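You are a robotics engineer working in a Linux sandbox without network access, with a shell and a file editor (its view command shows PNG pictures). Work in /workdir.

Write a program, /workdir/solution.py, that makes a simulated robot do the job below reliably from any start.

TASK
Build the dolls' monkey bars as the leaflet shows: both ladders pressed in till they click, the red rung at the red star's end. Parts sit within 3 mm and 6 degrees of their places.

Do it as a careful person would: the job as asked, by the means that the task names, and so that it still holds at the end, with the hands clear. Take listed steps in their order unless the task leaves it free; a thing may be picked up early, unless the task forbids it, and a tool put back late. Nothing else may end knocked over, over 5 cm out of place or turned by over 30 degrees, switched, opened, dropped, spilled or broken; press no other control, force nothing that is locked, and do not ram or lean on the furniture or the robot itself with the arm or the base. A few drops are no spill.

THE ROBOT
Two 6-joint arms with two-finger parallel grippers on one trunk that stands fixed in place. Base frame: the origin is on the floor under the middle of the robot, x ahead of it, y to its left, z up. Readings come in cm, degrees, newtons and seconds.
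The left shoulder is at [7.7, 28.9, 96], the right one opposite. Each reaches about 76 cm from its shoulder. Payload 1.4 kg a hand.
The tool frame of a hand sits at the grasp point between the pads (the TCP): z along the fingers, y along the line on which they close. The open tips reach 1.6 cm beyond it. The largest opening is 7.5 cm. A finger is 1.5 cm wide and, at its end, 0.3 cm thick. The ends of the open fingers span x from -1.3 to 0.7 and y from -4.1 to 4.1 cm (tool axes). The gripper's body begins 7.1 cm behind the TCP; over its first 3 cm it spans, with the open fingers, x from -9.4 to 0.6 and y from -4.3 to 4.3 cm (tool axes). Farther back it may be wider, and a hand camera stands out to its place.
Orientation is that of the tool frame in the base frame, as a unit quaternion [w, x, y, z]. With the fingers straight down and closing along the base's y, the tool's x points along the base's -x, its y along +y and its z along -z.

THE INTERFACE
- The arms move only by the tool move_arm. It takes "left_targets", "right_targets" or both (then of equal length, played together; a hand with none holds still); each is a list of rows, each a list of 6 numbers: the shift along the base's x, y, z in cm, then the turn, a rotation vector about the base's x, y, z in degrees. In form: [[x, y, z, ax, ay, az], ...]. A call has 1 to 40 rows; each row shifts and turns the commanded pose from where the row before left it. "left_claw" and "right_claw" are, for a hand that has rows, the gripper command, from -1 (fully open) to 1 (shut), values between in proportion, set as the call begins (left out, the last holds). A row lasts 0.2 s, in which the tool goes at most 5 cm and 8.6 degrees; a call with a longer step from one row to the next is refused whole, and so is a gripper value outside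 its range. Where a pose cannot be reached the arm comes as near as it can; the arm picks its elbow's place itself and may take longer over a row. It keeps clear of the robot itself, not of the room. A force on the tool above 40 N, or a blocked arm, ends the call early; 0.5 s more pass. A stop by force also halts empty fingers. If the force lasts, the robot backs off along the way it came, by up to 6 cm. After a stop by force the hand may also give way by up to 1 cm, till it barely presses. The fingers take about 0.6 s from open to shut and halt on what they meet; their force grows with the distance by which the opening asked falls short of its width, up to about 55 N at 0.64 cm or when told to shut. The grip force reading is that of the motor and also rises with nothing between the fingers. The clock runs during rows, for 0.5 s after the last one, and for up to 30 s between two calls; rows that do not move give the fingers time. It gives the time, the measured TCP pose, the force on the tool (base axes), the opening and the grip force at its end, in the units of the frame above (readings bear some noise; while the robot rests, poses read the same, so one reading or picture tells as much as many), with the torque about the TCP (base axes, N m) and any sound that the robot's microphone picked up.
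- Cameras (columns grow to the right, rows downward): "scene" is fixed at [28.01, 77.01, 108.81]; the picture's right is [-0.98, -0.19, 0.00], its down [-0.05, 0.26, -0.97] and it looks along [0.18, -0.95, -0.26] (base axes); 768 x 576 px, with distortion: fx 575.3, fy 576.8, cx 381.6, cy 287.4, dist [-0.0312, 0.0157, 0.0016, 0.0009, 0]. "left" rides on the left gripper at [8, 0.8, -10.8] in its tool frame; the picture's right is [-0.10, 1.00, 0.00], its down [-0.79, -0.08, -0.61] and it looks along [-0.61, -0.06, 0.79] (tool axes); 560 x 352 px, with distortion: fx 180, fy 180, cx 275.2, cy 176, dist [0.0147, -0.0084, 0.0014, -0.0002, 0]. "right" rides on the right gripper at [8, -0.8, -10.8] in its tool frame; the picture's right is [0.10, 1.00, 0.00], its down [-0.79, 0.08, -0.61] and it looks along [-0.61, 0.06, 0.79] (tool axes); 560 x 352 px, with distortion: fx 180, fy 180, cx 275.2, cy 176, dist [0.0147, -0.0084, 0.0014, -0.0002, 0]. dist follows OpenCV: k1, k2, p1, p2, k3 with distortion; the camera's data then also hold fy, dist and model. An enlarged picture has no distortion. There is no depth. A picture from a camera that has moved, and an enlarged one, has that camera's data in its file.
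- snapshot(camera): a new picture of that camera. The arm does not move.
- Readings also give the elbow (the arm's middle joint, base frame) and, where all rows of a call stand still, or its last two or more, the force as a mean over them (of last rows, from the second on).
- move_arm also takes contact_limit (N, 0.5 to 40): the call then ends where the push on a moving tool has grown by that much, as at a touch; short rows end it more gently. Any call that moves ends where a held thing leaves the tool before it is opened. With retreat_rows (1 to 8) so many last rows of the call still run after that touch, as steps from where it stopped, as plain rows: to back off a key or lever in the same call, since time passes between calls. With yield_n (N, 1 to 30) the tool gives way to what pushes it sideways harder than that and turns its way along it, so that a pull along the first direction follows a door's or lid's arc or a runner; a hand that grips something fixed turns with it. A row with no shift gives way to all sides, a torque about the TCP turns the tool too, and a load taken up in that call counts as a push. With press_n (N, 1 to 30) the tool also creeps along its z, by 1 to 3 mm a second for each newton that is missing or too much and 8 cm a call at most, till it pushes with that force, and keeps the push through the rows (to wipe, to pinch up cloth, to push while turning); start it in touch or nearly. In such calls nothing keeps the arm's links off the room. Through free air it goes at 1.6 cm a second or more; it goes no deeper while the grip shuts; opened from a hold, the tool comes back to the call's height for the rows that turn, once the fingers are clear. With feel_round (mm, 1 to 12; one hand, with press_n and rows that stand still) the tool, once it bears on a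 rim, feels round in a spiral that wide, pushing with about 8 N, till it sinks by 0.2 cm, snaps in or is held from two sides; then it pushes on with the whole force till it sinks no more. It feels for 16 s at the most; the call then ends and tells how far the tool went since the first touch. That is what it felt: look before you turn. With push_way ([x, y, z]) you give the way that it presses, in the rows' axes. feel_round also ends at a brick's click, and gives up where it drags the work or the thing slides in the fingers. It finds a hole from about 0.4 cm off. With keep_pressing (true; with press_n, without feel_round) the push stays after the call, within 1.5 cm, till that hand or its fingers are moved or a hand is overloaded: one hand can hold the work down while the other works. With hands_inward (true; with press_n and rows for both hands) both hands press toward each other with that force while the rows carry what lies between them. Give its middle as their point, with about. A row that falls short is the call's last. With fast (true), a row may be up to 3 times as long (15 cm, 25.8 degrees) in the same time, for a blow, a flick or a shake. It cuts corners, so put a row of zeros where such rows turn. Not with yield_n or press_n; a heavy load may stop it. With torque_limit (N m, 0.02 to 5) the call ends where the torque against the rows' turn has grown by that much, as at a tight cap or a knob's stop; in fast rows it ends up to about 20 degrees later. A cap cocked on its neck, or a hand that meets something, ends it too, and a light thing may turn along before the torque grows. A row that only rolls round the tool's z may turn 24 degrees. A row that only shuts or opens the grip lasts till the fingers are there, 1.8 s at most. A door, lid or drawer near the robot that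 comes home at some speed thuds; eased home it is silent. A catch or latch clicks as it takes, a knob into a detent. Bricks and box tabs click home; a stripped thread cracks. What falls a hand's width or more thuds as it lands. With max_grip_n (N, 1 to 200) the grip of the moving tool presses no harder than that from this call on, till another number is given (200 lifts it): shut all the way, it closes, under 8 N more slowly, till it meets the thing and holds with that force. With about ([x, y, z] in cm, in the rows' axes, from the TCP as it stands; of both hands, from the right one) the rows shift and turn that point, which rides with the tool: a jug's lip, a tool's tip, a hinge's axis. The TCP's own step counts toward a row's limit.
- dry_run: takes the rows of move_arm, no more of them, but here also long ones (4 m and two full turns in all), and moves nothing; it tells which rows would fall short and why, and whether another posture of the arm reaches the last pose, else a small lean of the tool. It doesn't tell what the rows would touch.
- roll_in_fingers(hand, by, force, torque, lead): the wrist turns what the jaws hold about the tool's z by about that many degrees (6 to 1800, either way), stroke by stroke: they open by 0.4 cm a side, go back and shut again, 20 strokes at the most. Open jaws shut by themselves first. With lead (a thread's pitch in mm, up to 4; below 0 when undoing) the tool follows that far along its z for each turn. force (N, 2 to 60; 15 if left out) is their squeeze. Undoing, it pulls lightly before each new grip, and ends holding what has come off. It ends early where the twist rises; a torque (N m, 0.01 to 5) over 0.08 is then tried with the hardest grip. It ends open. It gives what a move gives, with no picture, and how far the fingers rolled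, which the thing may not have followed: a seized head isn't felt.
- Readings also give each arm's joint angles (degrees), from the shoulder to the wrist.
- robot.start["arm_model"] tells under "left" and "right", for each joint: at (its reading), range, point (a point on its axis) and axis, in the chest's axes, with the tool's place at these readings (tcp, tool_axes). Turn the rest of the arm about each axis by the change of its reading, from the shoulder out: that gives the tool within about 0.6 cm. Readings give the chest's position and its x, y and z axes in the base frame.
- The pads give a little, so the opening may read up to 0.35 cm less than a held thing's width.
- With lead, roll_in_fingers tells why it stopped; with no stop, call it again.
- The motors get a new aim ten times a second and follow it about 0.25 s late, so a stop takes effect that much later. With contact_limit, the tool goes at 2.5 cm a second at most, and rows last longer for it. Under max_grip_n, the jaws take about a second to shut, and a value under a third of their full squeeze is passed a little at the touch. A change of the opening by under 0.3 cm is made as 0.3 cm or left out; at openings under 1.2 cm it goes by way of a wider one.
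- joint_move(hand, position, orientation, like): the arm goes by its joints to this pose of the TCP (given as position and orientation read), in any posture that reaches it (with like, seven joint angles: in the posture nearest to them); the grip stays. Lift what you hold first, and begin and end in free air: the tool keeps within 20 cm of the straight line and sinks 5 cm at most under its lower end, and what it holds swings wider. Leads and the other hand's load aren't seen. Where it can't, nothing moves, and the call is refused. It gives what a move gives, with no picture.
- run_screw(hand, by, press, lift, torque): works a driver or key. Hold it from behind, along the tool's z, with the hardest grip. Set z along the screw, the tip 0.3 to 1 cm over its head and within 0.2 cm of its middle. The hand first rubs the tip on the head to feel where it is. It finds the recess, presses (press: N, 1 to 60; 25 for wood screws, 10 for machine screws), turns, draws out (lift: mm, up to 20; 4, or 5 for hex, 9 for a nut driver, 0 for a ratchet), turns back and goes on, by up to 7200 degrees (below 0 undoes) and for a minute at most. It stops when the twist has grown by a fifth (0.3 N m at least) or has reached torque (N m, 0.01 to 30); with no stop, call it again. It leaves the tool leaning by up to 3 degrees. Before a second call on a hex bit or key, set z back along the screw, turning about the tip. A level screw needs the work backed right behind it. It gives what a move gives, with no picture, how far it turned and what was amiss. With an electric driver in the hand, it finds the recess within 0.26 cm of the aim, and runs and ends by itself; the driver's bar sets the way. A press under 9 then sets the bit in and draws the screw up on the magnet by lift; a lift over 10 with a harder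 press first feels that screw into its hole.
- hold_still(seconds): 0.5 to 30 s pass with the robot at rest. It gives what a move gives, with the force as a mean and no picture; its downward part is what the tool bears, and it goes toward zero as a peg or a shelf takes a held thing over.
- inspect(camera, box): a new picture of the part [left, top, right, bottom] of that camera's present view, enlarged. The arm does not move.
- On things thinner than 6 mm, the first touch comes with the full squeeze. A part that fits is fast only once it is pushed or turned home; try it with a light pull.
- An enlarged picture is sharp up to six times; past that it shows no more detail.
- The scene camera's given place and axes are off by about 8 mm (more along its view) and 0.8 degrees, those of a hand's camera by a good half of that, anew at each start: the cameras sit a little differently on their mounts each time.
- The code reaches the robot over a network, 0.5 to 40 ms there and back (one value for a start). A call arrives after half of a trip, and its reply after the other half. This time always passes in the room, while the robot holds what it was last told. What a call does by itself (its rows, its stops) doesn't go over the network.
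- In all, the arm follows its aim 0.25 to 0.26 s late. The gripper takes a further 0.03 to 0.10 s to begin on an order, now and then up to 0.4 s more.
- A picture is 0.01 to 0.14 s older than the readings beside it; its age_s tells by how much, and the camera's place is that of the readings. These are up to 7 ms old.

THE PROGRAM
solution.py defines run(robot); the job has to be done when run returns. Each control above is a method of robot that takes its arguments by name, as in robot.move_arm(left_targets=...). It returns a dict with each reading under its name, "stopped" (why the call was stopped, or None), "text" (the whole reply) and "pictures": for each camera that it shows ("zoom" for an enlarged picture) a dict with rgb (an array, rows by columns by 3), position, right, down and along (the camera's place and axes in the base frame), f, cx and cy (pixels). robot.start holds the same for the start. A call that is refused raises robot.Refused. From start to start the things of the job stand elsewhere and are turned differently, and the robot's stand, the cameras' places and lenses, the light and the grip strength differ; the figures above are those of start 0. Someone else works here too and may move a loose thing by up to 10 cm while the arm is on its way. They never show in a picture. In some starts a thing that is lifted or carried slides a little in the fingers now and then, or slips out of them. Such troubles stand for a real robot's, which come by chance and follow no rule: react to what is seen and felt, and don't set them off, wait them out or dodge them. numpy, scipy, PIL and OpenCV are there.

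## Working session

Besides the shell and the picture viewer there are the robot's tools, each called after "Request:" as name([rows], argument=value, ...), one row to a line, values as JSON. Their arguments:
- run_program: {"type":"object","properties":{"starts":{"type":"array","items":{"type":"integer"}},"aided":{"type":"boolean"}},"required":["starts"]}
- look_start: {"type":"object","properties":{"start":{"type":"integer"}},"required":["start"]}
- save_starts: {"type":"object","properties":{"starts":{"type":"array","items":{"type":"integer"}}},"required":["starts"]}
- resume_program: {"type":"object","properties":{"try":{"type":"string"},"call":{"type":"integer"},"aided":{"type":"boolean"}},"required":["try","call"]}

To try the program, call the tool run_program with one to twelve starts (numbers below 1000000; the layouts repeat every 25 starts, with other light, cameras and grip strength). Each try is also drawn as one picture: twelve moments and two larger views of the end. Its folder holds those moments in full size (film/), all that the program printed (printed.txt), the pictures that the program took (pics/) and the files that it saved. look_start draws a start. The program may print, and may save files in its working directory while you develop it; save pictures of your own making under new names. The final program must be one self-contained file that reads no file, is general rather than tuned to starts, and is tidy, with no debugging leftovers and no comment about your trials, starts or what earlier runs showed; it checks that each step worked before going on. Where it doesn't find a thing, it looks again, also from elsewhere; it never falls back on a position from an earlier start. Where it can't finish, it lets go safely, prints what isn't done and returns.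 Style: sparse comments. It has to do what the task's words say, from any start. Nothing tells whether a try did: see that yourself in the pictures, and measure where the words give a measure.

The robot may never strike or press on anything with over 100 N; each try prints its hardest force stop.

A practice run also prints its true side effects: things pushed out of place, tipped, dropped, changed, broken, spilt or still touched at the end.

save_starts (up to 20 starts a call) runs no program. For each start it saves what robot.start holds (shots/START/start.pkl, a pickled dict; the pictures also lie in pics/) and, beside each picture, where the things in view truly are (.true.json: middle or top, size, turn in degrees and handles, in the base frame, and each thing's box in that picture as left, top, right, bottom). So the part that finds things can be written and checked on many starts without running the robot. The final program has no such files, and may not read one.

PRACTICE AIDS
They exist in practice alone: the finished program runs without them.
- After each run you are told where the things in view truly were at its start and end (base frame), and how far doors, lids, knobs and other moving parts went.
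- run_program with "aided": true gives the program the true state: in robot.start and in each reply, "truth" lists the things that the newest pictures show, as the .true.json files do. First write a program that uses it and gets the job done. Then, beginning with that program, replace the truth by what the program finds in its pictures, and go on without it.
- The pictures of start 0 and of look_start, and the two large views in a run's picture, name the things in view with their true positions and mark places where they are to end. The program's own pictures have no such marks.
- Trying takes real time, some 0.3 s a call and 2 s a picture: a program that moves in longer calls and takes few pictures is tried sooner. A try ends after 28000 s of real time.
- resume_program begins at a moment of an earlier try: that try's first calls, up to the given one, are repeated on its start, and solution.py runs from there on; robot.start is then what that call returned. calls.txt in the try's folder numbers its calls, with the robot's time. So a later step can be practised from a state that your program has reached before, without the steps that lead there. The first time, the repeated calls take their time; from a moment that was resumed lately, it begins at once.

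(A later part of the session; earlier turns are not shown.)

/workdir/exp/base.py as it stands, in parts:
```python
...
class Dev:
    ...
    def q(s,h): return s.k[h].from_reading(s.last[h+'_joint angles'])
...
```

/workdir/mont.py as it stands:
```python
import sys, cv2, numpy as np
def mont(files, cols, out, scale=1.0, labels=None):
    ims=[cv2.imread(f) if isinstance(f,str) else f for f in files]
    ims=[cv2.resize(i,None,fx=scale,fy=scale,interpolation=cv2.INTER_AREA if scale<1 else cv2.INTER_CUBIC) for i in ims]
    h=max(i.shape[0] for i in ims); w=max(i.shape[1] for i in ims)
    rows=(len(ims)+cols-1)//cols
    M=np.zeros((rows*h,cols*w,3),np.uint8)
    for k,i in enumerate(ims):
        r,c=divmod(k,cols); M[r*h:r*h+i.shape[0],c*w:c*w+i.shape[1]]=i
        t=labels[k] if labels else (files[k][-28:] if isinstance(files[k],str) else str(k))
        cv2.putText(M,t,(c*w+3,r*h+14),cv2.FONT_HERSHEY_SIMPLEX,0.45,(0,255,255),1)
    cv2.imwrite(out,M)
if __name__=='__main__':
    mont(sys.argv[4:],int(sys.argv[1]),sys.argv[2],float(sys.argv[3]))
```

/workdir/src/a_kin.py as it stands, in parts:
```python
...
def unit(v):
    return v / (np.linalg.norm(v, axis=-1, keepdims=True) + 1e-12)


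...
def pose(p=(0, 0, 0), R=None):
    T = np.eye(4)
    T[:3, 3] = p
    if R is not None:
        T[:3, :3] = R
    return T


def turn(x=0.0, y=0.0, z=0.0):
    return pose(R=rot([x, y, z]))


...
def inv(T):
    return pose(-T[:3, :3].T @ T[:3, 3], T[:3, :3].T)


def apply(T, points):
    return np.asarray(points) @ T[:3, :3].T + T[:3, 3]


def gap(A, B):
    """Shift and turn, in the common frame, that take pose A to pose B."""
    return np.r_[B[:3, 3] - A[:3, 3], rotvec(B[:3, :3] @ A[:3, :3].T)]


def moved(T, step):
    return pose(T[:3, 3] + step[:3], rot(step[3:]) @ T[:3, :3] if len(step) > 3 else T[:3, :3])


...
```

View /workdir/v/a.png

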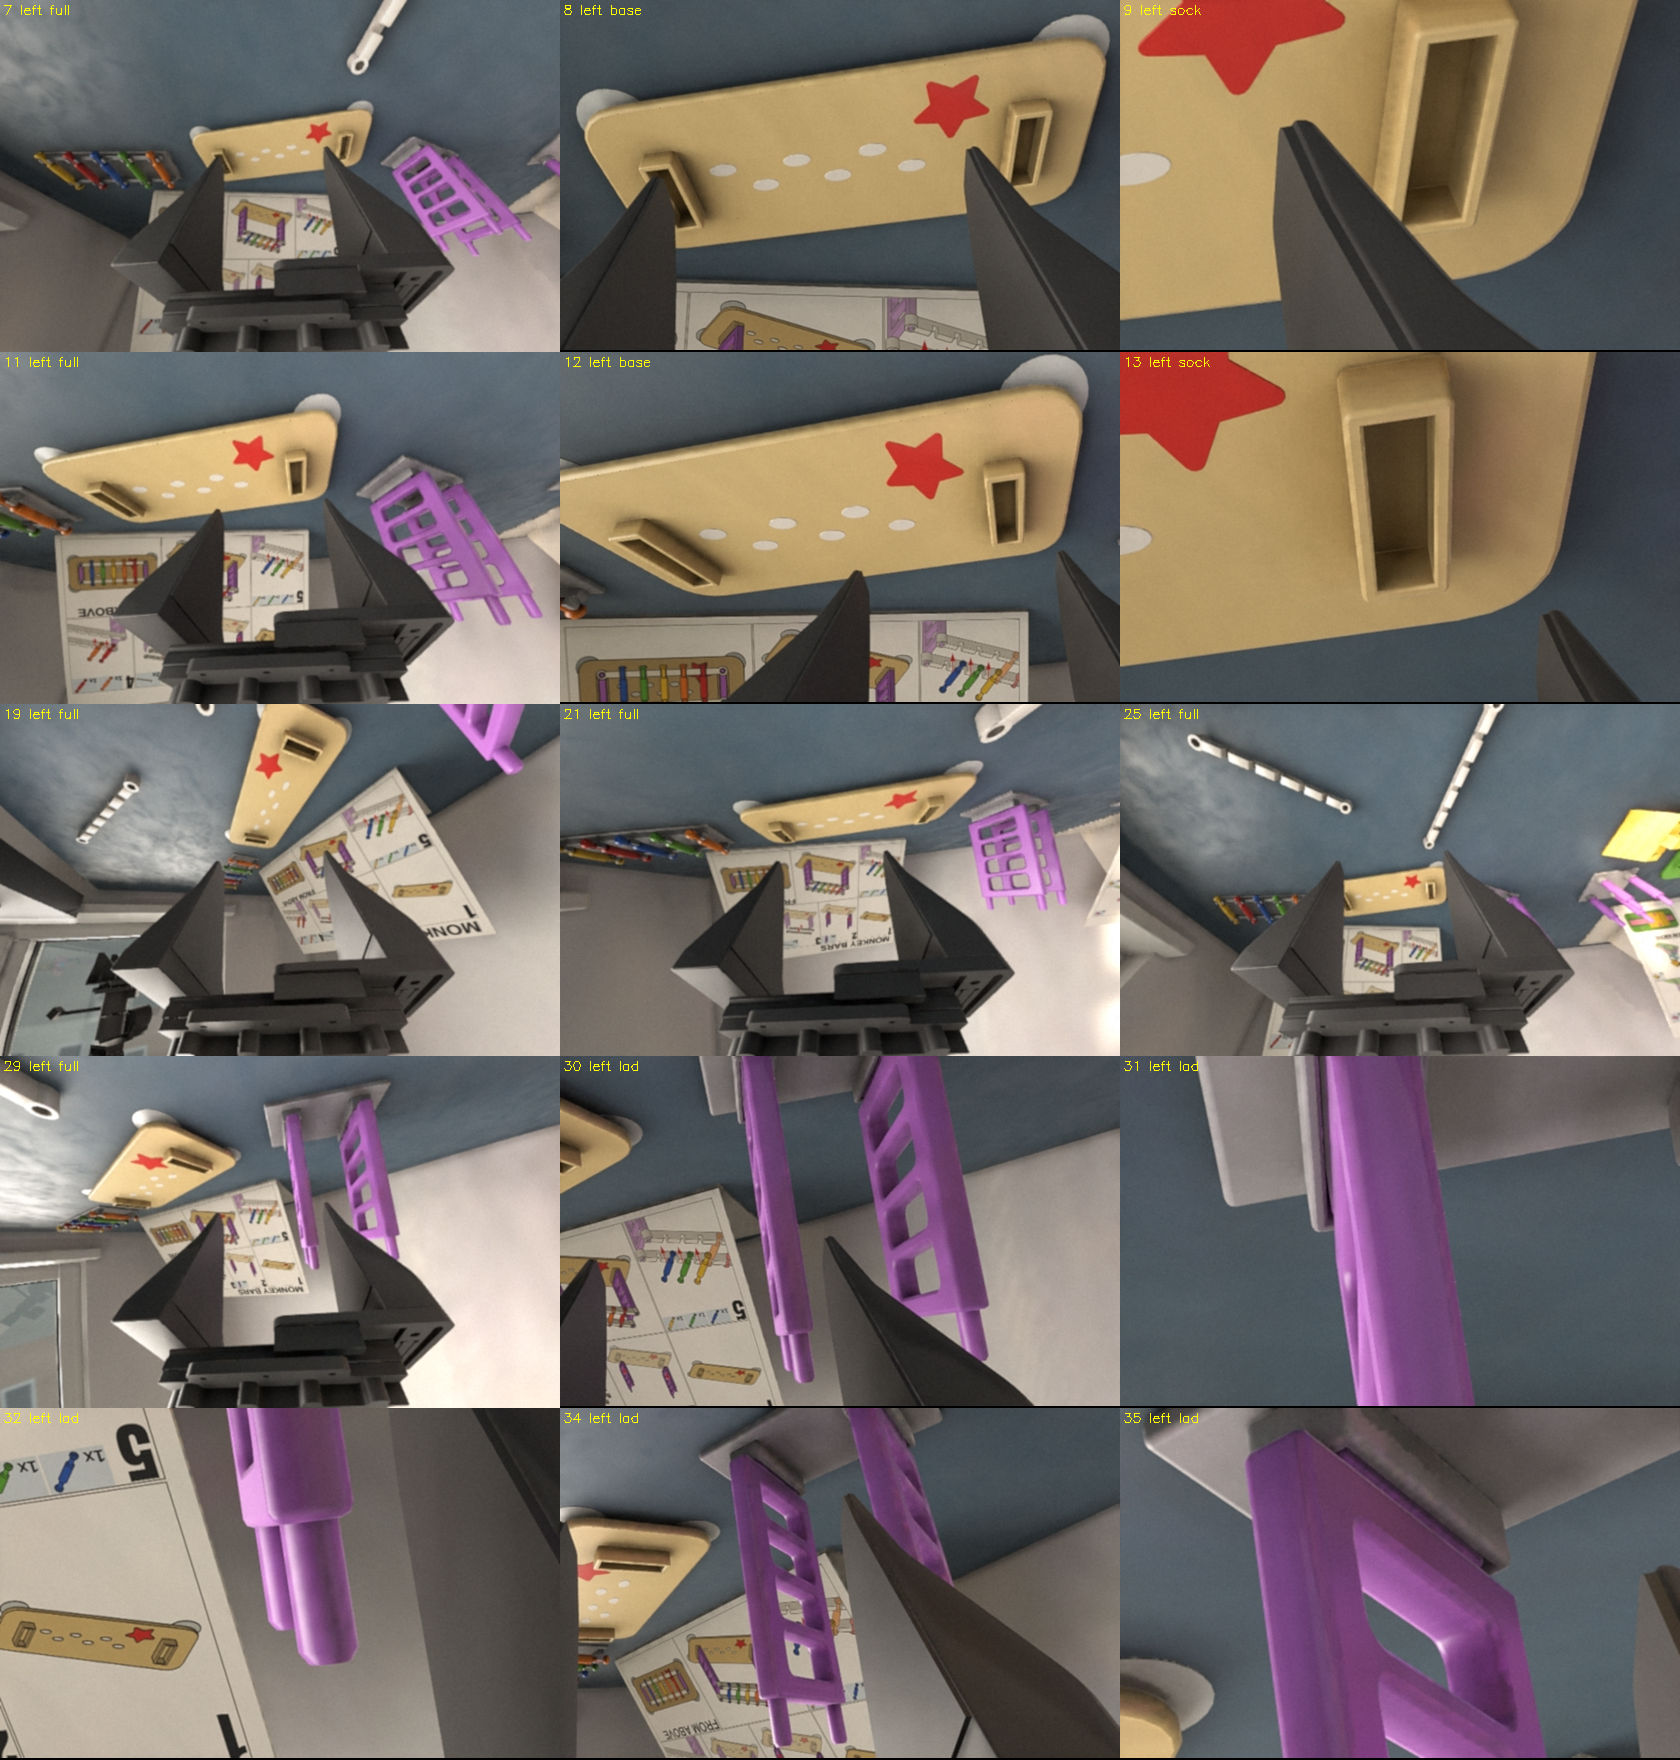

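```bash
cd /workdir; cat > rect.py <<'E'
import pickle,cv2,numpy as np
L=pickle.load(open('runs/005_start0/log.pkl','rb'))
def rect(p,O,U,V,ur,vr,s=40):
    us,vs=np.meshgrid(np.arange(ur[0],ur[1],1/s),np.arange(vr[1],vr[0],-1/s))
    X=np.array(O)+us[...,None]*U+vs[...,None]*V-p['position']
    u=X@p['right']/(X@p['along'])*p['f']+p['cx'];v=X@p['down']/(X@p['along'])*p['f']+p['cy']
    im=cv2.remap(np.ascontiguousarray(p['rgb'][...,::-1]),u.astype('f4'),v.astype('f4'),cv2.INTER_CUBIC)
    for a in range(int(ur[0]),int(ur[1])+1):
        for b in range(int(vr[0]),int(vr[1])+1):
            cv2.circle(im,(int((a-ur[0])*s),int((vr[1]-b)*s)),2 if a%5==0 and b%5==0 else 1,(0,255,0) if a%5==0 or b%5==0 else (0,0,0),-1)
    return im
if __name__=='__main__':
    from mont import mont
    EX,EY,EZ=np.eye(3)
    a=np.radians(-30);U=np.array([np.cos(a),np.sin(a),0]);N=np.array([-U[1],U[0],0])
    b=np.radians(-27);W=np.array([np.cos(b),np.sin(b),0])
    A=np.vstack([rect(L[0]['pic'],(56.5,0,75.2),-EY,EX,(-20,18),(-7,9),25),rect(L[8]['pic'],(56.5,0,75.2),-EY,EX,(-20,18),(-8,8),25)])
    B=rect(L[3]['pic'],np.array([65.6,28.4,74.7])+N*.6,-U,EZ,(-6,6),(-2,18),40)
    cv2.imwrite('v/a.png',np.hstack([A,B]))
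    mont([np.ascontiguousarray(L[i]['pic']['rgb'][...,::-1]) for i in (42,43,44,47,48,50,77,78,80)]+[L[75]['pic']['rgb'][60:500,:,::-1][::1][45:395,60:620].copy()]+[np.ascontiguousarray(L[i]['pic']['rgb'][...,::-1]) for i in (38,40)],3,'v/b.png',1)
E
python3 rect.py
```

```text
(no output)
```

View /workdir/v/a.png

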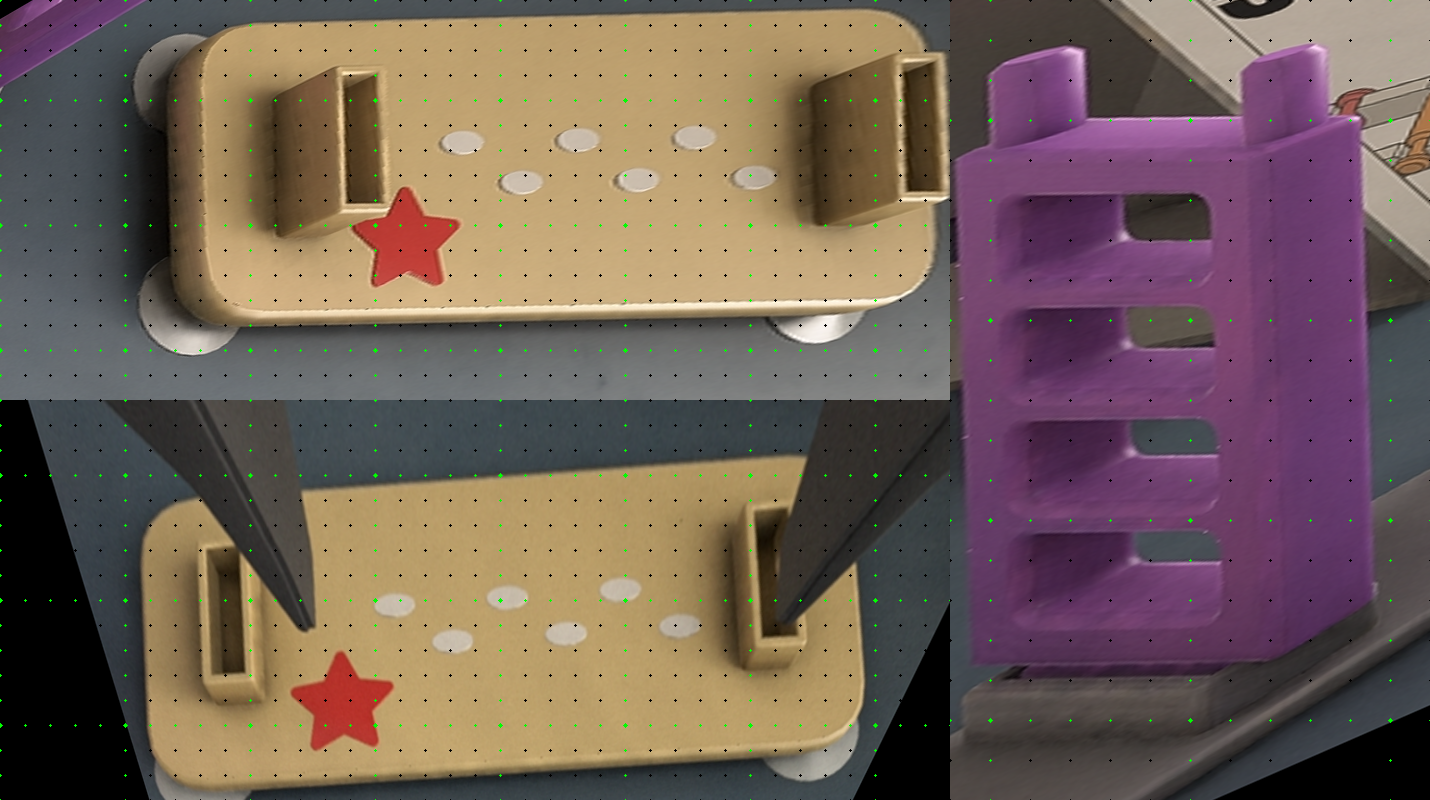

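View /workdir/v/b.png

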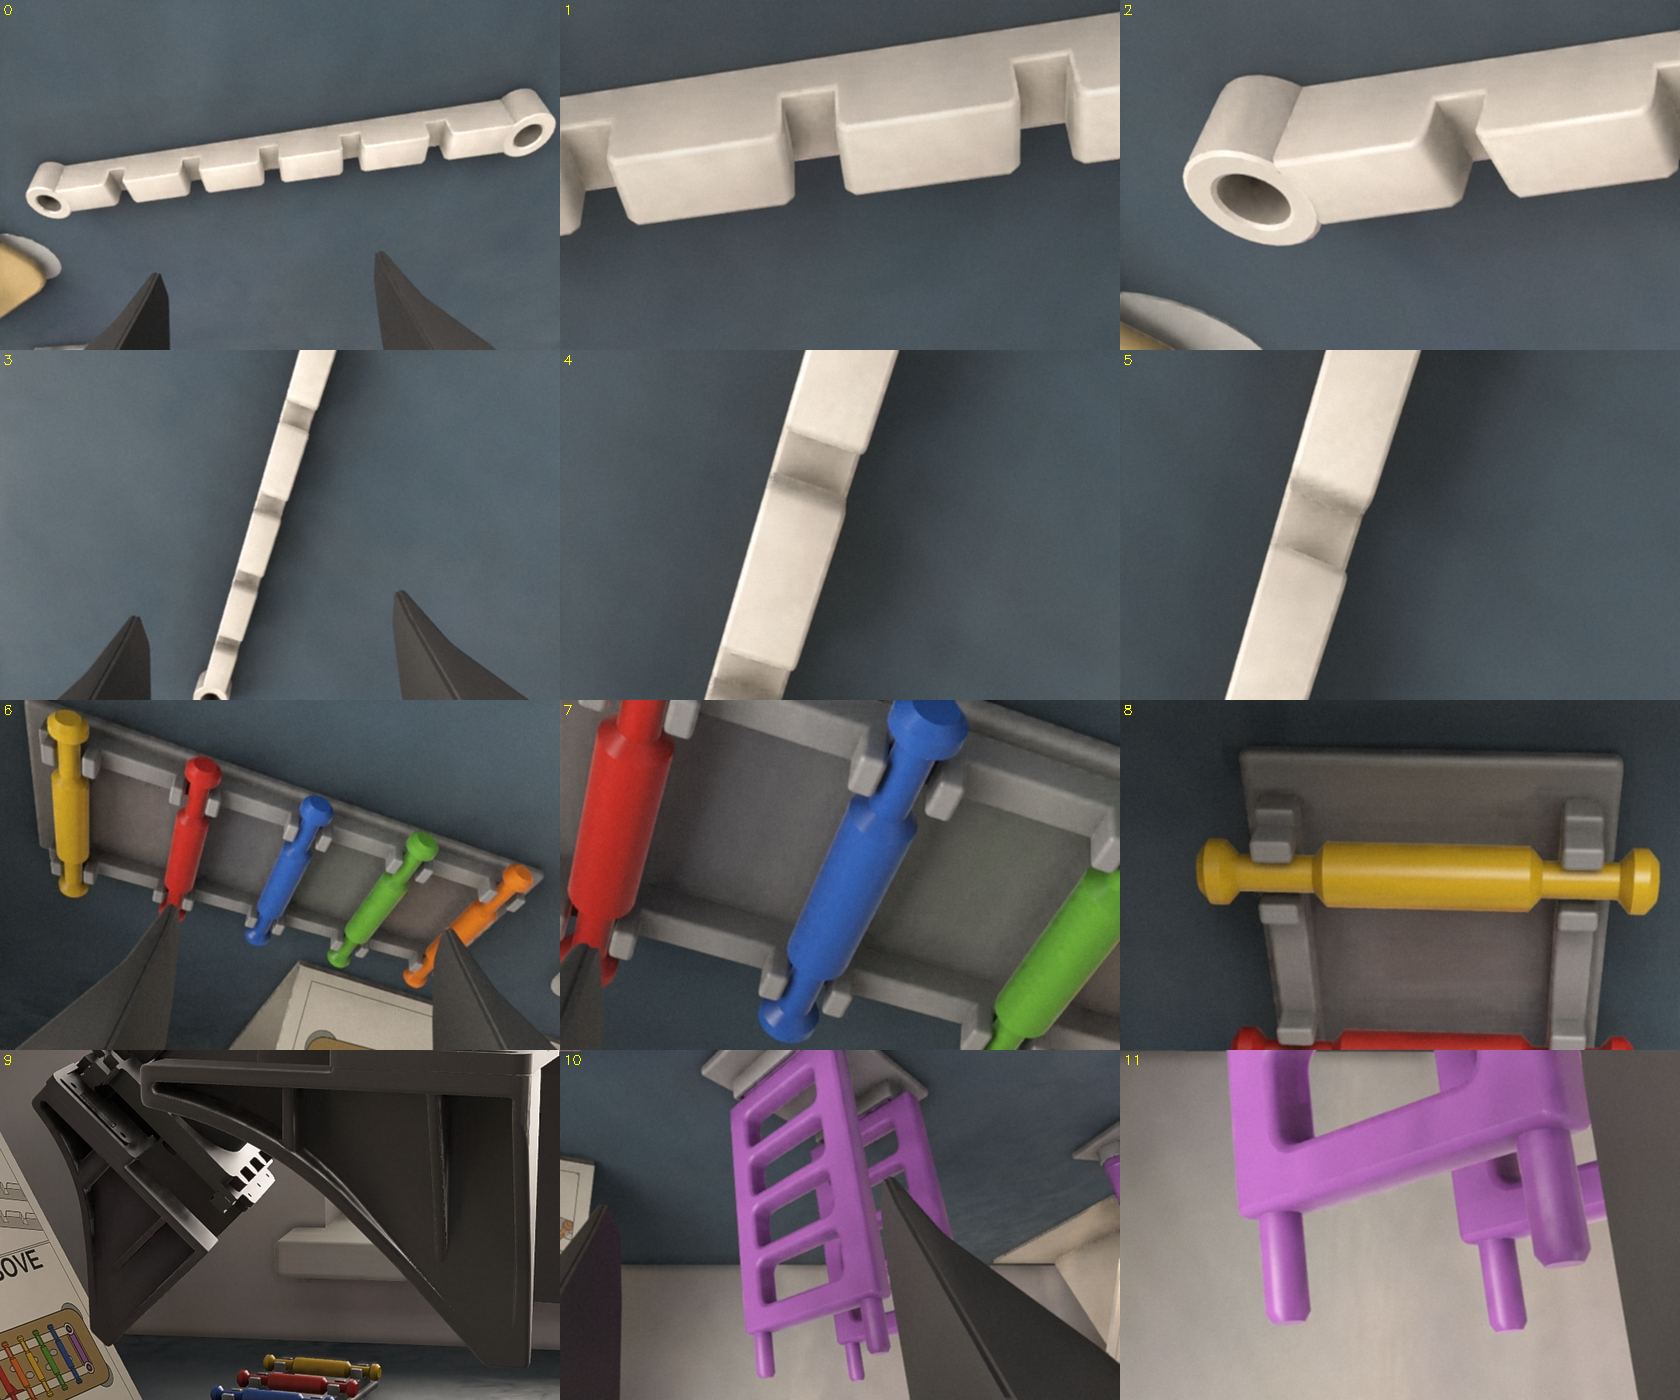

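```bash
cd /workdir; cat > src/c_see.py <<'E'


# ---------------------------------------------------------------- pictures

def ramp(x, low, high):
    return np.clip((x - low) / (high - low), 0, 1)


HUES = {'purple': (290, 30, 0.22), 'tan': (38, 20, 0.2), 'red': (358, 13, 0.45), 'orange': (25, 10, 0.5),
        'yellow': (46, 10, 0.55), 'green': (100, 32, 0.4), 'blue': (219, 18, 0.55)}


def likeness(rgb, colour):
    """How well colours (0..1, any leading shape) fit a named colour, from 0 to 1."""
    flat = np.ascontiguousarray(rgb, np.float32).reshape(-1, 1, 3)
    hue, sat, val = cv2.cvtColor(flat, cv2.COLOR_RGB2HSV).reshape(-1, 3).T
    if colour == 'white':
        cool = (flat[:, 0, 2] - flat[:, 0, 0]) / (val + 0.02)
        score = ramp(sat, 0.34, 0.24) * ramp(cool, 0.2, 0.1) * ramp(val, 0.2, 0.33)
    elif colour == 'dark':
        score = ramp(sat, 0.45, 0.3) * ramp(val, 0.5, 0.35)
    else:
        centre, width, least = HUES[colour]
        off = np.abs((hue - centre + 180) % 360 - 180)
        score = ramp(off, width * 1.3, width * 0.8) * ramp(sat, least * 0.75, least * 1.15) * ramp(val, 0.06, 0.14)
    return score.reshape(np.shape(rgb)[:-1])


class View:
    """An undistorted picture with its camera."""

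    def __init__(self, picture, T=None):
        self.rgb = picture['rgb'].astype(np.float32) / 255
        self.f, self.centre = picture['f'], np.array([picture['cx'], picture['cy']])
        self.T = camera_pose(picture) if T is None else T
        self.size = np.array(self.rgb.shape[1::-1])
        self.covers = []

    def project(self, points):
        c = (np.asarray(points) - self.T[:3, 3]) @ self.T[:3, :3]
        return c[..., :2] / np.maximum(c[..., 2:], 0.5) * self.f + self.centre, c[..., 2]

    def rays(self, uv):
        n = (np.asarray(uv, float) - self.centre) / self.f
        return np.concatenate([n, np.ones_like(n[..., :1])], -1) @ self.T[:3, :3].T

    def on_level(self, uv, z):
        d = self.rays(uv)
        return self.T[:3, 3] + d * (z - self.T[2, 3]) / np.minimum(d[..., 2:], -1e-3)

    def within(self, uv, margin=2):
        return np.all((uv > margin) & (uv < self.size - 1 - margin), -1)

    def sample(self, uv, image=None):
        uv = np.asarray(uv, np.float32)
        image = self.rgb if image is None else image
        flat = uv.reshape(-1, 2)
        padded = np.zeros((-(-len(flat) // 1024) * 1024, 2), np.float32)
        padded[:len(flat)] = flat
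        out = cv2.remap(image, padded.reshape(-1, 1024, 2), None, cv2.INTER_LINEAR, borderMode=cv2.BORDER_REPLICATE)
        return out.reshape(-1, *image.shape[2:])[:len(flat)].reshape(*uv.shape[:-1], *image.shape[2:])

    def silhouette(self, shape, T, mask=None):
        mask = np.zeros(self.rgb.shape[:2], np.uint8) if mask is None else mask
        uv, depth = self.project(apply(T, shape.points))
        for piece in shape.pieces:
            front = piece[depth[piece] > 1]
            if len(front) > 2:
                hull = cv2.convexHull(np.round(np.clip(uv[front], -2e4, 2e4) * 8).astype(np.int32))
                cv2.fillConvexPoly(mask, hull, 1, shift=3)
        return mask


def camera_pose(picture):
    axes = np.column_stack([picture['right'], picture['down'], picture['along']])
    return pose(picture['position'], Rotation.from_matrix(axes).as_matrix())


def blocked(eye, points, boxes):
    """Which sight lines from the eye to the points pass through one of the boxes (low and high corners)."""
    d = (points - eye)[:, None]
    d = np.where(np.abs(d) < 1e-9, 1e-9, d)
    a, b = (boxes[:, 0] - eye) / d, (boxes[:, 1] - eye) / d
    enter, leave = np.minimum(a, b).max(-1), np.maximum(a, b).min(-1)
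    return ((enter < leave) & (leave > 0) & (enter < 1 - 0.12 / np.linalg.norm(d, axis=-1))).any(1)


def contour(shape, T, view, others=(), spacing=4.0):
    """Visible outline samples: corner indices, blend between them, outward normals and the kind of each."""
    uv, depth = view.project(apply(T, shape.points))
    eye = apply(inv(T), view.T[:3, 3])
    loops = [(piece[cv2.convexHull(uv[piece].astype(np.float32), returnPoints=False)[:, 0]], 0)
             for piece in shape.pieces if depth[piece].min() > 1]
    loops += [(loop, kind) for loop, facing, kind in shape.marks
              if depth[loop].min() > 1 and unit(eye - shape.points[loop[0]]) @ facing > 0.12]
    found = []
    for loop, kind in loops:
        after = np.roll(loop, -1)
        edges = uv[after] - uv[loop]
        lengths = np.linalg.norm(edges, axis=1) + 1e-9
        ends = np.cumsum(lengths)
        at = np.arange(spacing / 2, min(ends[-1], 6000), spacing)
        k = np.searchsorted(ends, at)
        sense = np.sign(np.sum(uv[loop, 0] * edges[:, 1] - uv[loop, 1] * edges[:, 0]))
        t = 1 - (ends[k] - at) / lengths[k]
        t = t * depth[loop[k]] / (t * depth[loop[k]] + (1 - t) * depth[after[k]])
        normal = sense * edges[k][:, ::-1] * [1, -1] / lengths[k, None]
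        found.append(np.column_stack([loop[k], after[k], t, normal, np.full(len(k), kind)]))
    if not found:
        return np.zeros((0, 6))
    found = np.vstack(found)
    local = shape.between(found)
    world = apply(T, local)
    at = view.project(world)[0]
    keep = view.within(at, 4)
    found, local, world, at = found[keep], local[keep], world[keep], at[keep]
    if not len(found):
        return found
    own = view.silhouette(shape, T)
    outer = found[:, 5] == 0
    keep = np.where(outer, view.sample(at + 2.2 * found[:, 3:5], own) == 0, ~blocked(eye, local, shape.cores))
    if shape.bare is not None:
        keep &= ~shape.bare(local)
    for cover in view.covers:
        keep &= view.sample(at, cover) == 0
    for other, place in others:
        back = inv(place)
        keep &= ~blocked(apply(back, view.T[:3, 3]), apply(back, world), other.boxes)
    return found[keep]


def edge_offsets(shape, view, at, normals, kinds, reach):
    """For each outline sample: up to three likely edges along its normal, and their strengths."""
    steps = np.arange(-reach - 3, reach + 4, dtype=np.float32)
    along = normals[:, ::-1] * [1, -1]
    line = at[:, None] + steps[:, None] * normals[:, None]
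    colours = sum(view.sample(line + k * along[:, None]) for k in (-1.3, 0, 1.3)) / 3
    slope = np.linalg.norm(ndimage.gaussian_filter1d(colours, 0.8, axis=1, order=1), axis=-1)
    inner, outer = colours[:, :-6] * 0.5 + colours[:, 1:-5] * 0.5, colours[:, 6:] * 0.5 + colours[:, 5:-1] * 0.5
    fit = np.zeros(inner.shape[:2])
    for kind in np.unique(kinds):
        m = kinds == kind
        fit[m] = shape.tests[int(kind)](inner[m], outer[m])
    before, here, after = slope[:, 2:-4], slope[:, 3:-3], slope[:, 4:-2]
    valid = (here > before) & (here >= after) & view.within(line[:, 3:-3])
    strength = np.where(valid, fit * ramp(here, 0.006, 0.035) * (0.75 + np.minimum(here, 0.25)), 0)
    offsets = steps[3:-3] + 0.5 * (before - after) / np.minimum(before - 2 * here + after, -1e-9)
    best = np.argsort(-strength, axis=1)[:, :3]
    return np.take_along_axis(offsets, best, 1), np.take_along_axis(strength, best, 1)


def measure(shape, T, view, others, reach, spacing=4.0):
    samples = contour(shape, T, view, others, spacing)
    if len(samples) < 3:
        return None
    local, normals = shape.between(samples), samples[:, 3:5]
    at = view.project(apply(T, local))[0]
    offsets, strengths = edge_offsets(shape, view, at, normals, samples[:, 5], reach)
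    return dict(view=view, samples=samples, local=local, normals=normals, strengths=strengths,
                edges=offsets + np.sum(at * normals, 1, keepdims=True))


def residuals(m, T, width):
    """Distances to the likeliest edges, their weights, and their change with the pose's shift and turn."""
    view, world = m['view'], apply(T, m['local'])
    at, depth = view.project(world)
    off = m['edges'] - np.sum(at * m['normals'], 1, keepdims=True)
    weights = m['strengths'] / (1 + (off / width) ** 2) ** 2
    k = weights.argmax(1)[:, None]
    inward = -np.sum(m['normals'] * (at - view.centre), 1, keepdims=True)
    g = np.hstack([m['normals'] * view.f, inward]) / depth[:, None] @ view.T[:3, :3].T
    J = np.hstack([g, np.radians(np.cross(world - T[:3, 3], g))])
    return np.take_along_axis(off, k, 1)[:, 0], np.take_along_axis(weights, k, 1)[:, 0], J


class Fit:
    """A fitted pose, with the share of its outline that was found and its uncertainty."""

    def __init__(self, T, share=0.0, count=0, info=None):
        self.T, self.share, self.count = T, share, count
        self.info = np.eye(6) * 1e-4 if info is None else info

    def doubt(self, point=None):
        """Standard deviations along the axes of a point's place (cm)."""
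        arm = np.zeros(3) if point is None else self.T[:3, :3] @ point
        J = np.hstack([np.eye(3), np.radians(np.cross(np.eye(3), arm)).T])
        return np.sqrt(np.diag(J @ np.linalg.inv(self.info) @ J.T))


def spread(shifts, turns, R=None):
    """Information matrix of a pose known within these shifts and turns, along the axes R."""
    R = np.eye(3) if R is None else R[:3, :3]
    B = np.kron(np.eye(2), R)
    return B @ np.diag(1 / np.r_[np.ones(3) * shifts, np.ones(3) * turns] ** 2) @ B.T


def fit_pose(shape, T, views, prior, others=(), reaches=(14, 8, 4, 3), anchor=None):
    anchor = T if anchor is None else anchor
    info, found = prior, []
    for reach in reaches:
        found = [m for m in (measure(shape, T, v, others, reach, 4.0 if reach < 6 else 6.0) for v in views) if m]
        if not found:
            return Fit(T)
        for width in np.geomspace(reach * 0.8, max(reach * 0.25, 0.9), 5):
            info, pull = prior.copy(), prior @ gap(T, anchor)
            for m in found:
                off, weights, J = residuals(m, T, width)
                weights = weights / (1.5 * width) ** 2
                info += J.T @ (J * weights[:, None])
                pull += J.T @ (off * weights)
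            T = moved(T, np.linalg.solve(info, pull))
    hits = np.concatenate([(np.abs(off) < 1.3) & (weights > 0.04)
                           for off, weights, _ in (residuals(m, T, 1.5) for m in found)])
    return Fit(T, hits.mean(), int(hits.sum()), info)
E
cat > shapes_dev.py <<'E'
class Shape:
    """A part as a union of convex pieces, with painted or cut loops on its faces."""

    def __init__(self, colour, pieces, marks=(), bare=None, test=None):
        self.colour, self.bare = colour, bare
        clouds = list(pieces) + [loop for loop, _, _ in marks]
        self.points = np.vstack(clouds)
        ends = np.cumsum([len(c) for c in clouds])
        spans = [np.arange(e - len(c), e) for c, e in zip(clouds, ends)]
        self.pieces = spans[:len(pieces)]
        self.tests = [test or solid(colour)] + [t for _, _, t in marks]
        self.marks = [(s, np.asarray(m[1], float), k + 1) for k, (s, m) in enumerate(zip(spans[len(pieces):], marks))]
        self.boxes = np.array([[p.min(0) - 0.05, p.max(0) + 0.05] for p in pieces])
        self.cores = self.boxes + [[0.07], [-0.07]]

    def between(self, samples):
        t = samples[:, 2:3]
        return self.points[samples[:, 0].astype(int)] * (1 - t) + self.points[samples[:, 1].astype(int)] * t


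def solid(colour):
    return lambda inner, outer: likeness(inner, colour) * (1 - 0.85 * likeness(outer, colour))


def white_edge(inner, outer):
    return likeness(inner, 'white') * (0.35 + 0.65 * ramp(inner.sum(-1) - outer.sum(-1), -0.05, 0.1))


def pale_spot(inner, outer):
    return likeness(outer, 'tan') * ramp(inner[..., 2] - outer[..., 2], 0.02, 0.08)


def red_spot(inner, outer):
    return likeness(outer, 'tan') * ramp(outer[..., 1] - inner[..., 1], 0.05, 0.15)


def hollow(inner, outer):
    return ramp((outer.sum(-1) - inner.sum(-1)) / (outer.sum(-1) + 0.1), 0.08, 0.25)


BALL = unit(np.array([v for v in itertools.product((0, 0.5, 1), repeat=3) if max(v) == 1]))


def block(x, y, z, radius):
    """Corner points of a box with rounded edges."""
    ends = np.array([x, y, z], float)
    return np.vstack([ends[[0, 1, 2], k] + (2 * np.array(k) - 1) * radius * (BALL - 1)
                      for k in itertools.product((0, 1), repeat=3)])


def circle(radius, z=0.0, x=0.0, y=0.0, squash=1.0, n=32):
    a = np.linspace(0, 2 * np.pi, n, endpoint=False)
    return np.column_stack([x + radius * squash * np.cos(a), y + radius * np.sin(a), np.full(n, z)])


def lathe(profile, x=0.0, y=0.0):
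    return np.vstack([circle(radius, z, x, y) for z, radius in profile])


def base_shape(p):
    rim = [(-p['T'], -p['e']), (-p['T'] + 0.3 * p['e'], -0.3 * p['e']), (-p['T'] + p['e'], 0), (-p['e'], 0), (-0.3 * p['e'], -0.3 * p['e']), (0, -p['e'])]
    plate = np.vstack([lathe([(z, p['R'] + d) for z, d in rim], sx * (p['W'] - p['R']), sy * (p['L'] - p['R']))
                       for sx in (-1, 1) for sy in (-1, 1)])
    sockets = [block((-p['sw'], p['sw']), (s * p['S'] - p['st'], s * p['S'] + p['st']), (-0.2, p['sh']), p['sr']) for s in (-1, 1)]
    dots = [(circle(p['da'], 0, p['dx'] * (-1) ** (k + 1)+p['dx0'], p['dy'] * (k - 2.5)+p['dy0'], p['db'] / p['da']), EZ, pale_spot) for k in range(6)]
    a = np.radians(np.arange(10) * 36)
    r = np.where(np.arange(10) % 2, p['ri'], p['ro'])
    star = np.column_stack([p['cx'] + r * np.cos(a), p['cy'] + r * np.sin(a), 0 * a])
    mouths = [(np.array([[x * p['mw'], s * p['S'] + y * p['mt'], p['sh']-p['md']] for x, y in ((-1, -1), (1, -1), (1, 1), (-1, 1))]), EZ, hollow) for s in (-1, 1)]
    return Shape('tan', [plate] + sockets, dots + [(star, EZ, red_spot)] + mouths,
                 bare=lambda q: (q[:, 2] == 0) & (np.abs(np.hypot(q[:, 0] - p['cx'], q[:, 1] - p['cy']) - p['ro']) < 0.45) & (q[:,0]>-5.6)&(np.abs(q[:,1]-p['cy'])<2.5)&(np.hypot(q[:,0]-p['dx'],q[:,1]-2.5*p['dy'])>1.0))
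BASE_P=dict(T=0.8,e=0.25,R=2.4,W=6.0,L=14.0,sw=2.8,st=0.8,S=10.2,sh=1.3,sr=0.12,da=0.8,db=0.5,dx=0.8,dy=2.24,dx0=0,dy0=0,ro=2.3,ri=1.0,cx=-3.3,cy=7.5,mw=2.55,mt=0.55,md=0.03)


def ladder_shape(p):
    t, w, r = (-p['t'], p['t']), p['w'], p['r']
    stiles = [block(sorted((s * w, s * p['wi'])), t, (p['z0'], p['z1']), r) for s in (-1, 1)]
    levels = [(p['z0'], p['w0'])] + [(p['w0'] + k * p['pitch'] + p['wh'], p['w0'] + (k + 1) * p['pitch']) for k in range(3)] + [(p['w0'] + 3 * p['pitch'] + p['wh'], p['z1'])]
    bars = [block((-w, w), t, z, r) for z in levels]
    pegs = [lathe([(p['z1'] - 0.3, p['pr']), (p['H'] - p['pc'], p['pr']), (p['H'], p['pt'])], s * p['px']) for s in (-1, 1)]
    tab = np.vstack([block((-p['tw'], p['tw']), (-p['tt'], p['tt']), (p['tc'], p['z0'] + 0.3), 0.05),block((-p['tw']+p['td'], p['tw']-p['td']), (-p['tt']+p['td'], p['tt']-p['td']), (0, 0.3), 0.05)])
    def bare(q):
        k=(q[:,2]-p['w0'])%p['pitch']
        return (np.abs(q[:,0])>p['wi']-0.55)&(np.abs(q[:,0])<p['wi']+0.2)&(q[:,2]>p['w0']-0.2)&(q[:,2]<p['z1']-0.6)&((k<0.55)|(k>p['wh']-0.55))
    return Shape('purple', stiles + bars + pegs + [tab],bare=bare)
LADDER_P=dict(t=0.6,w=3.65,wi=2.65,r=0.15,z0=1.3,z1=13.9,w0=2.3,pitch=2.83,wh=2.2,pr=0.42,pc=0.2,pt=0.3,H=15.9,px=3.05,tw=2.4,tt=0.42,tc=0.2,td=0.1)


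def rail_shape(p):
    y = (-p['t'], p['t'])
    pieces = [block((-p['S'], p['S']), y, (-p['h'], p['nf']), p['r'])]
    for k in range(-3, 3):
        a, b = k * p['pitch'] + (p['nw'] if k > -3 else 0), (k + 1) * p['pitch'] - (p['nw'] if k < 2 else 0)
        pieces.append(np.vstack([block((a, b), y, (-p['h'], p['h'] - p['ch']), p['r']), block((a + p['cw'], b - p['cw']), y, (0, p['h']), p['r'])]))
    pieces += [lathe([(-p['H'], p['R'] - p['rr']), (-p['H'] + p['rr'], p['R']), (p['H'] - p['rr'], p['R']), (p['H'], p['R'] - p['rr'])], s * p['S']) for s in (-1, 1)]
    holes = [(circle(p['hr'] if up>0 else p['hb'], up * p['H'], s * p['S']), up * EZ, hollow) for s in (-1, 1) for up in (-1, 1)]
    return Shape('white', pieces, holes, test=white_edge)
RAIL_P=dict(t=0.55,S=10.2,h=0.9,nf=0.1,r=0.08,pitch=3.4,nw=0.38,ch=0.22,cw=0.12,H=0.9,R=0.9,rr=0.04,hr=0.52,hb=0.52)


def rung_shape(p, colour):
    pieces = [lathe([(-p['b1'], p['n']), (-p['b0'], p['R']), (p['b0'], p['R']), (p['b1'], p['n'])]), lathe([(-4, p['n']), (4, p['n'])])]
    pieces += [lathe([(s * p['k0'], p['n']), (s * p['k1'], p['K']), (s * p['k2'], p['K']), (s * p['L'], p['ke'])]) for s in (-1, 1)]
    return Shape(colour, [q[:, [2, 0, 1]] for q in pieces])
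RUNG_P=dict(b0=2.05,b1=2.25,n=0.31,R=0.6,k0=3.75,k1=4.0,k2=4.25,K=0.6,L=4.5,ke=0.4)
E
cat > dev.py <<'E'
for f in ('src/a_kin.py','src/c_see.py','shapes_dev.py'): exec(open(f).read())
import pickle,time
from mont import mont
np.set_printoptions(precision=3,suppress=True,linewidth=170)
def draw(view,items,scale=1):
    im=np.ascontiguousarray((view.rgb[...,::-1]*255).astype('u1'))
    im=cv2.resize(im,None,fx=scale,fy=scale,interpolation=cv2.INTER_CUBIC)
    for shape,T,others in items:
        m=measure(shape,T,view,others,3)
        if not m: continue
        off,w,_=residuals(m,T,1.5);at=view.project(apply(T,m['local']))[0]
        for a,o,ww in zip(at,off,w):
            cv2.circle(im,tuple(np.round(((a+.5)*scale-.5)*8).astype(int)),6,(0,255,0) if abs(o)<1.3 and ww>.04 else (0,0,255),-1,cv2.LINE_AA,3)
    return im
def bundle(make,P,free,groups,iters=6,reach=4,hold=0.3):
    # groups: list of [T, views, others]
    for it in range(iters):
        sh=make(P);n=len(free);N=n+6*len(groups);A=np.zeros((N,N));b=np.zeros(N);allr=[]
        ds=[(make({**P,k:P[k]+1e-4}).points-sh.points)/1e-4 for k in free]
        for gi,g in enumerate(groups):
            g[0]=fit_pose(sh,g[0],g[1],spread(2,5),g[2],(reach,)).T
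            for v in g[1]:
                m=measure(sh,g[0],v,g[2],reach)
                if not m: continue
                off,w,J=residuals(m,g[0],1.5 if it>iters/2 else 3);s=m['samples'];t=s[:,2:3]
                F=np.zeros((len(off),N));F[:,n+6*gi:n+6*gi+6]=J
                for k,d in enumerate(ds):
                    F[:,k]=np.sum(((d[s[:,0].astype(int)]*(1-t)+d[s[:,1].astype(int)]*t)@g[0][:3,:3].T)*J[:,:3],1)
                A+=F.T@(F*w[:,None]);b+=F.T@(off*w);allr.append(off[w>.05])
        A+=np.diag([1/hold**2*4]*n+[1e-2]*(N-n));x=np.linalg.solve(A,b)
        for k,d in zip(free,x): P[k]+=d
        for gi,g in enumerate(groups): g[0]=moved(g[0],x[n+6*gi:n+6*gi+6])
    sd=np.sqrt(np.diag(np.linalg.inv(A)))[:n];r=np.concatenate(allr)
    print('rms',np.sqrt(np.mean(r**2)),'med',np.median(np.abs(r)),len(r));print(' '.join(f'{k}={P[k]:.3f}({s:.3f})' for k,s in zip(free,sd)))
def groups_of(L,tags):
    G=[]
    for i,e in enumerate(L):
        if e['tag'] not in tags: continue
        if G and G[-1][0]==e['cam'] and np.allclose(L[G[-1][1][0]]['pic']['position'],e['pic']['position'],atol=.1): G[-1][1].append(i)
        else: G.append([e['cam'],[i]])
    return [g[1] for g in G]
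def search(sh,T,views,shifts,turns,n=30,others=(),seed=0):
    rng=np.random.default_rng(seed);best=None
    for k in range(n):
        T0=moved(T,np.r_[rng.normal(size=3)*shifts,rng.normal(size=3)*turns]*(k>0))
        f=fit_pose(sh,T0,views[:1],spread(1,3),others,(30,20,12,6,3))
        if best is None or f.count*f.share>best.count*best.share: best=f
        if f.share>.8: break
    return fit_pose(sh,best.T,views,spread(1,3),others,(12,6,3))
E
cat > cal1.py <<'E'
exec(open('dev.py').read())
L=pickle.load(open('runs/005_start0/log.pkl','rb'))
P=dict(BASE_P);sh=base_shape(P);G=[];idx=groups_of(L,('base','sock'))
for ids in idx:
    V=[View(L[i]['pic']) for i in ids];t=time.time()
    f=search(sh,pose((56.5,0,75.2)),V,.8,1.5,12);print(ids,gap(pose((56.5,0,75.2)),f.T),round(f.share,2),f.count,round(time.time()-t,1))
    G.append([f.T,V,()])
bundle(base_shape,P,[k for k in P if k not in('S','md','sr')],G,8,6)
sh=base_shape(P)
for ids,g in zip(idx,G):
    f=fit_pose(sh,g[0],g[1],spread(1,3),(),(3,));print(ids,gap(pose((56.5,0,75.2)),f.T),round(f.share,2),f.count,f.doubt())
mont([draw(v,[(sh,g[0],())]) for g in G[1:3] for v in g[1]]+[draw(g[1][0],[(sh,g[0],())]) for g in G[4:7]],3,'v/a.png')
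pickle.dump((P,[(ids,g[0]) for ids,g in zip(idx,G)]),open('cal_base.pkl','wb'))
E
python3 cal1.py
```

```text
[0, 1, 2] [ 2.471 -2.307  0.132 -1.17   0.842  0.213] 0.56 1074 0.4
[8, 9, 10] [-1.148  0.159  0.591 -0.517  4.037  3.597] 0.43 550 0.4
[12, 13, 14] [-0.523 -0.154  0.539 -1.933  2.957  2.551] 0.48 624 0.4
[16, 17, 18] [-1.715  0.303  0.452 -0.552  3.434  3.527] 0.48 549 0.4
[20] [-0.861  0.632 -0.493 -2.545  3.847  1.988] 0.6 229 0.3
[22] [-1.048 -0.431 -0.575 -2.121  2.521  2.985] 0.63 312 0.3
[24] [-0.162 -0.622 -1.481 -1.113  0.195 -0.86 ] 0.71 5 0.2
[26, 27, 28] [-0.464 -0.421  0.082 -1.106  2.797  2.928] 0.42 524 0.4
[52, 53, 54] [ 0.613 -0.2   -0.109  1.838  2.876 -4.929] 0.41 511 0.4
[56, 57, 58] [ 1.71   0.002  0.432  4.068  0.785 -3.652] 0.5 622 0.4
[60, 61, 62] [ 0.318  0.658 -0.031  3.05   4.119 -3.836] 0.43 530 0.3
[64] [ 0.44   0.778 -0.263  3.717  3.107 -3.514] 0.62 258 0.3
[66] [ 0.682  0.286 -0.149  4.309  1.509 -3.229] 0.64 298 0.3
[68] [-0.477  1.554  0.175  4.855 -0.619 -1.988] 1.0 66 0.0
[70, 71, 72] [ 0.661  0.106 -0.386  2.742  2.462 -4.33 ] 0.51 577 0.3
[74] [ 0.911  1.074  0.282  4.194  1.704 -3.7  ] 0.51 210 0.3
rms 0.486798235144845 med 0.16975148022174835 9489
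T=0.680(0.014) e=0.138(0.016) R=2.301(0.008) W=5.775(0.005) L=13.990(0.004) sw=2.809(0.019) st=1.007(0.013) sh=1.195(0.007) da=0.808(0.006) db=0.453(0.005) dx=0.792(0.004) dy=2.257(0.003) dx0=0.097(0.008) dy0=-0.057(0.010) ro=1.516(0.150) ri=1.122(0.150) cx=-3.166(0.150) cy=7.494(0.150) mw=2.435(0.002) mt=0.637(0.001)
[0, 1, 2] [ 1.586 -0.19   1.035 -0.556  0.427  0.731] 0.72 1235 [0.019 0.053 0.022]
[8, 9, 10] [-1.273  0.157  0.572 -0.886  1.591  3.171] 0.67 806 [0.006 0.004 0.004]
[12, 13, 14] [-0.681 -0.227  0.569 -1.553  1.347  2.941] 0.81 948 [0.005 0.003 0.004]
[16, 17, 18] [-1.611  0.375  0.356 -1.247  2.05   2.894] 0.8 836 [0.006 0.002 0.006]
[20] [-1.193  1.131  0.177 -1.183  3.088  2.707] 0.73 250 [0.017 0.038 0.049]
[22] [-1.267 -0.312 -0.552 -2.563  1.52   2.221] 0.79 360 [0.026 0.027 0.012]
[24] [-1.747 -0.875 -0.609 -3.984  1.824 -0.157] 1.0 11 [0.818 0.434 0.69 ]
[26, 27, 28] [-0.323 -0.447 -0.208 -0.607 -0.079  3.395] 0.49 562 [0.022 0.005 0.026]
[52, 53, 54] [ 0.524 -0.165 -0.138  1.999  0.54  -4.716] 0.69 756 [0.005 0.005 0.004]
[56, 57, 58] [ 1.42   0.137  0.58   3.04   0.103 -4.347] 0.82 894 [0.007 0.003 0.006]
[60, 61, 62] [ 0.146  0.752  0.052  2.636  1.28  -4.158] 0.78 832 [0.005 0.002 0.007]
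[64] [ 0.121  0.446  0.322  2.215  2.221 -4.091] 0.77 296 [0.017 0.035 0.043]
[66] [ 0.525  0.274 -0.158  4.371  0.497 -3.085] 0.79 344 [0.025 0.027 0.012]
[68] [ 0.562  1.803 -0.379  4.926 -0.105 -1.811] 1.0 66 [0.581 0.146 0.424]
[70, 71, 72] [ 0.363 -0.118  0.038  1.636  2.083 -4.548] 0.77 768 [0.006 0.009 0.01 ]
[74] [ 0.81   1.087  0.286  4.417  0.16  -3.159] 0.75 271 [0.018 0.021 0.014]
```

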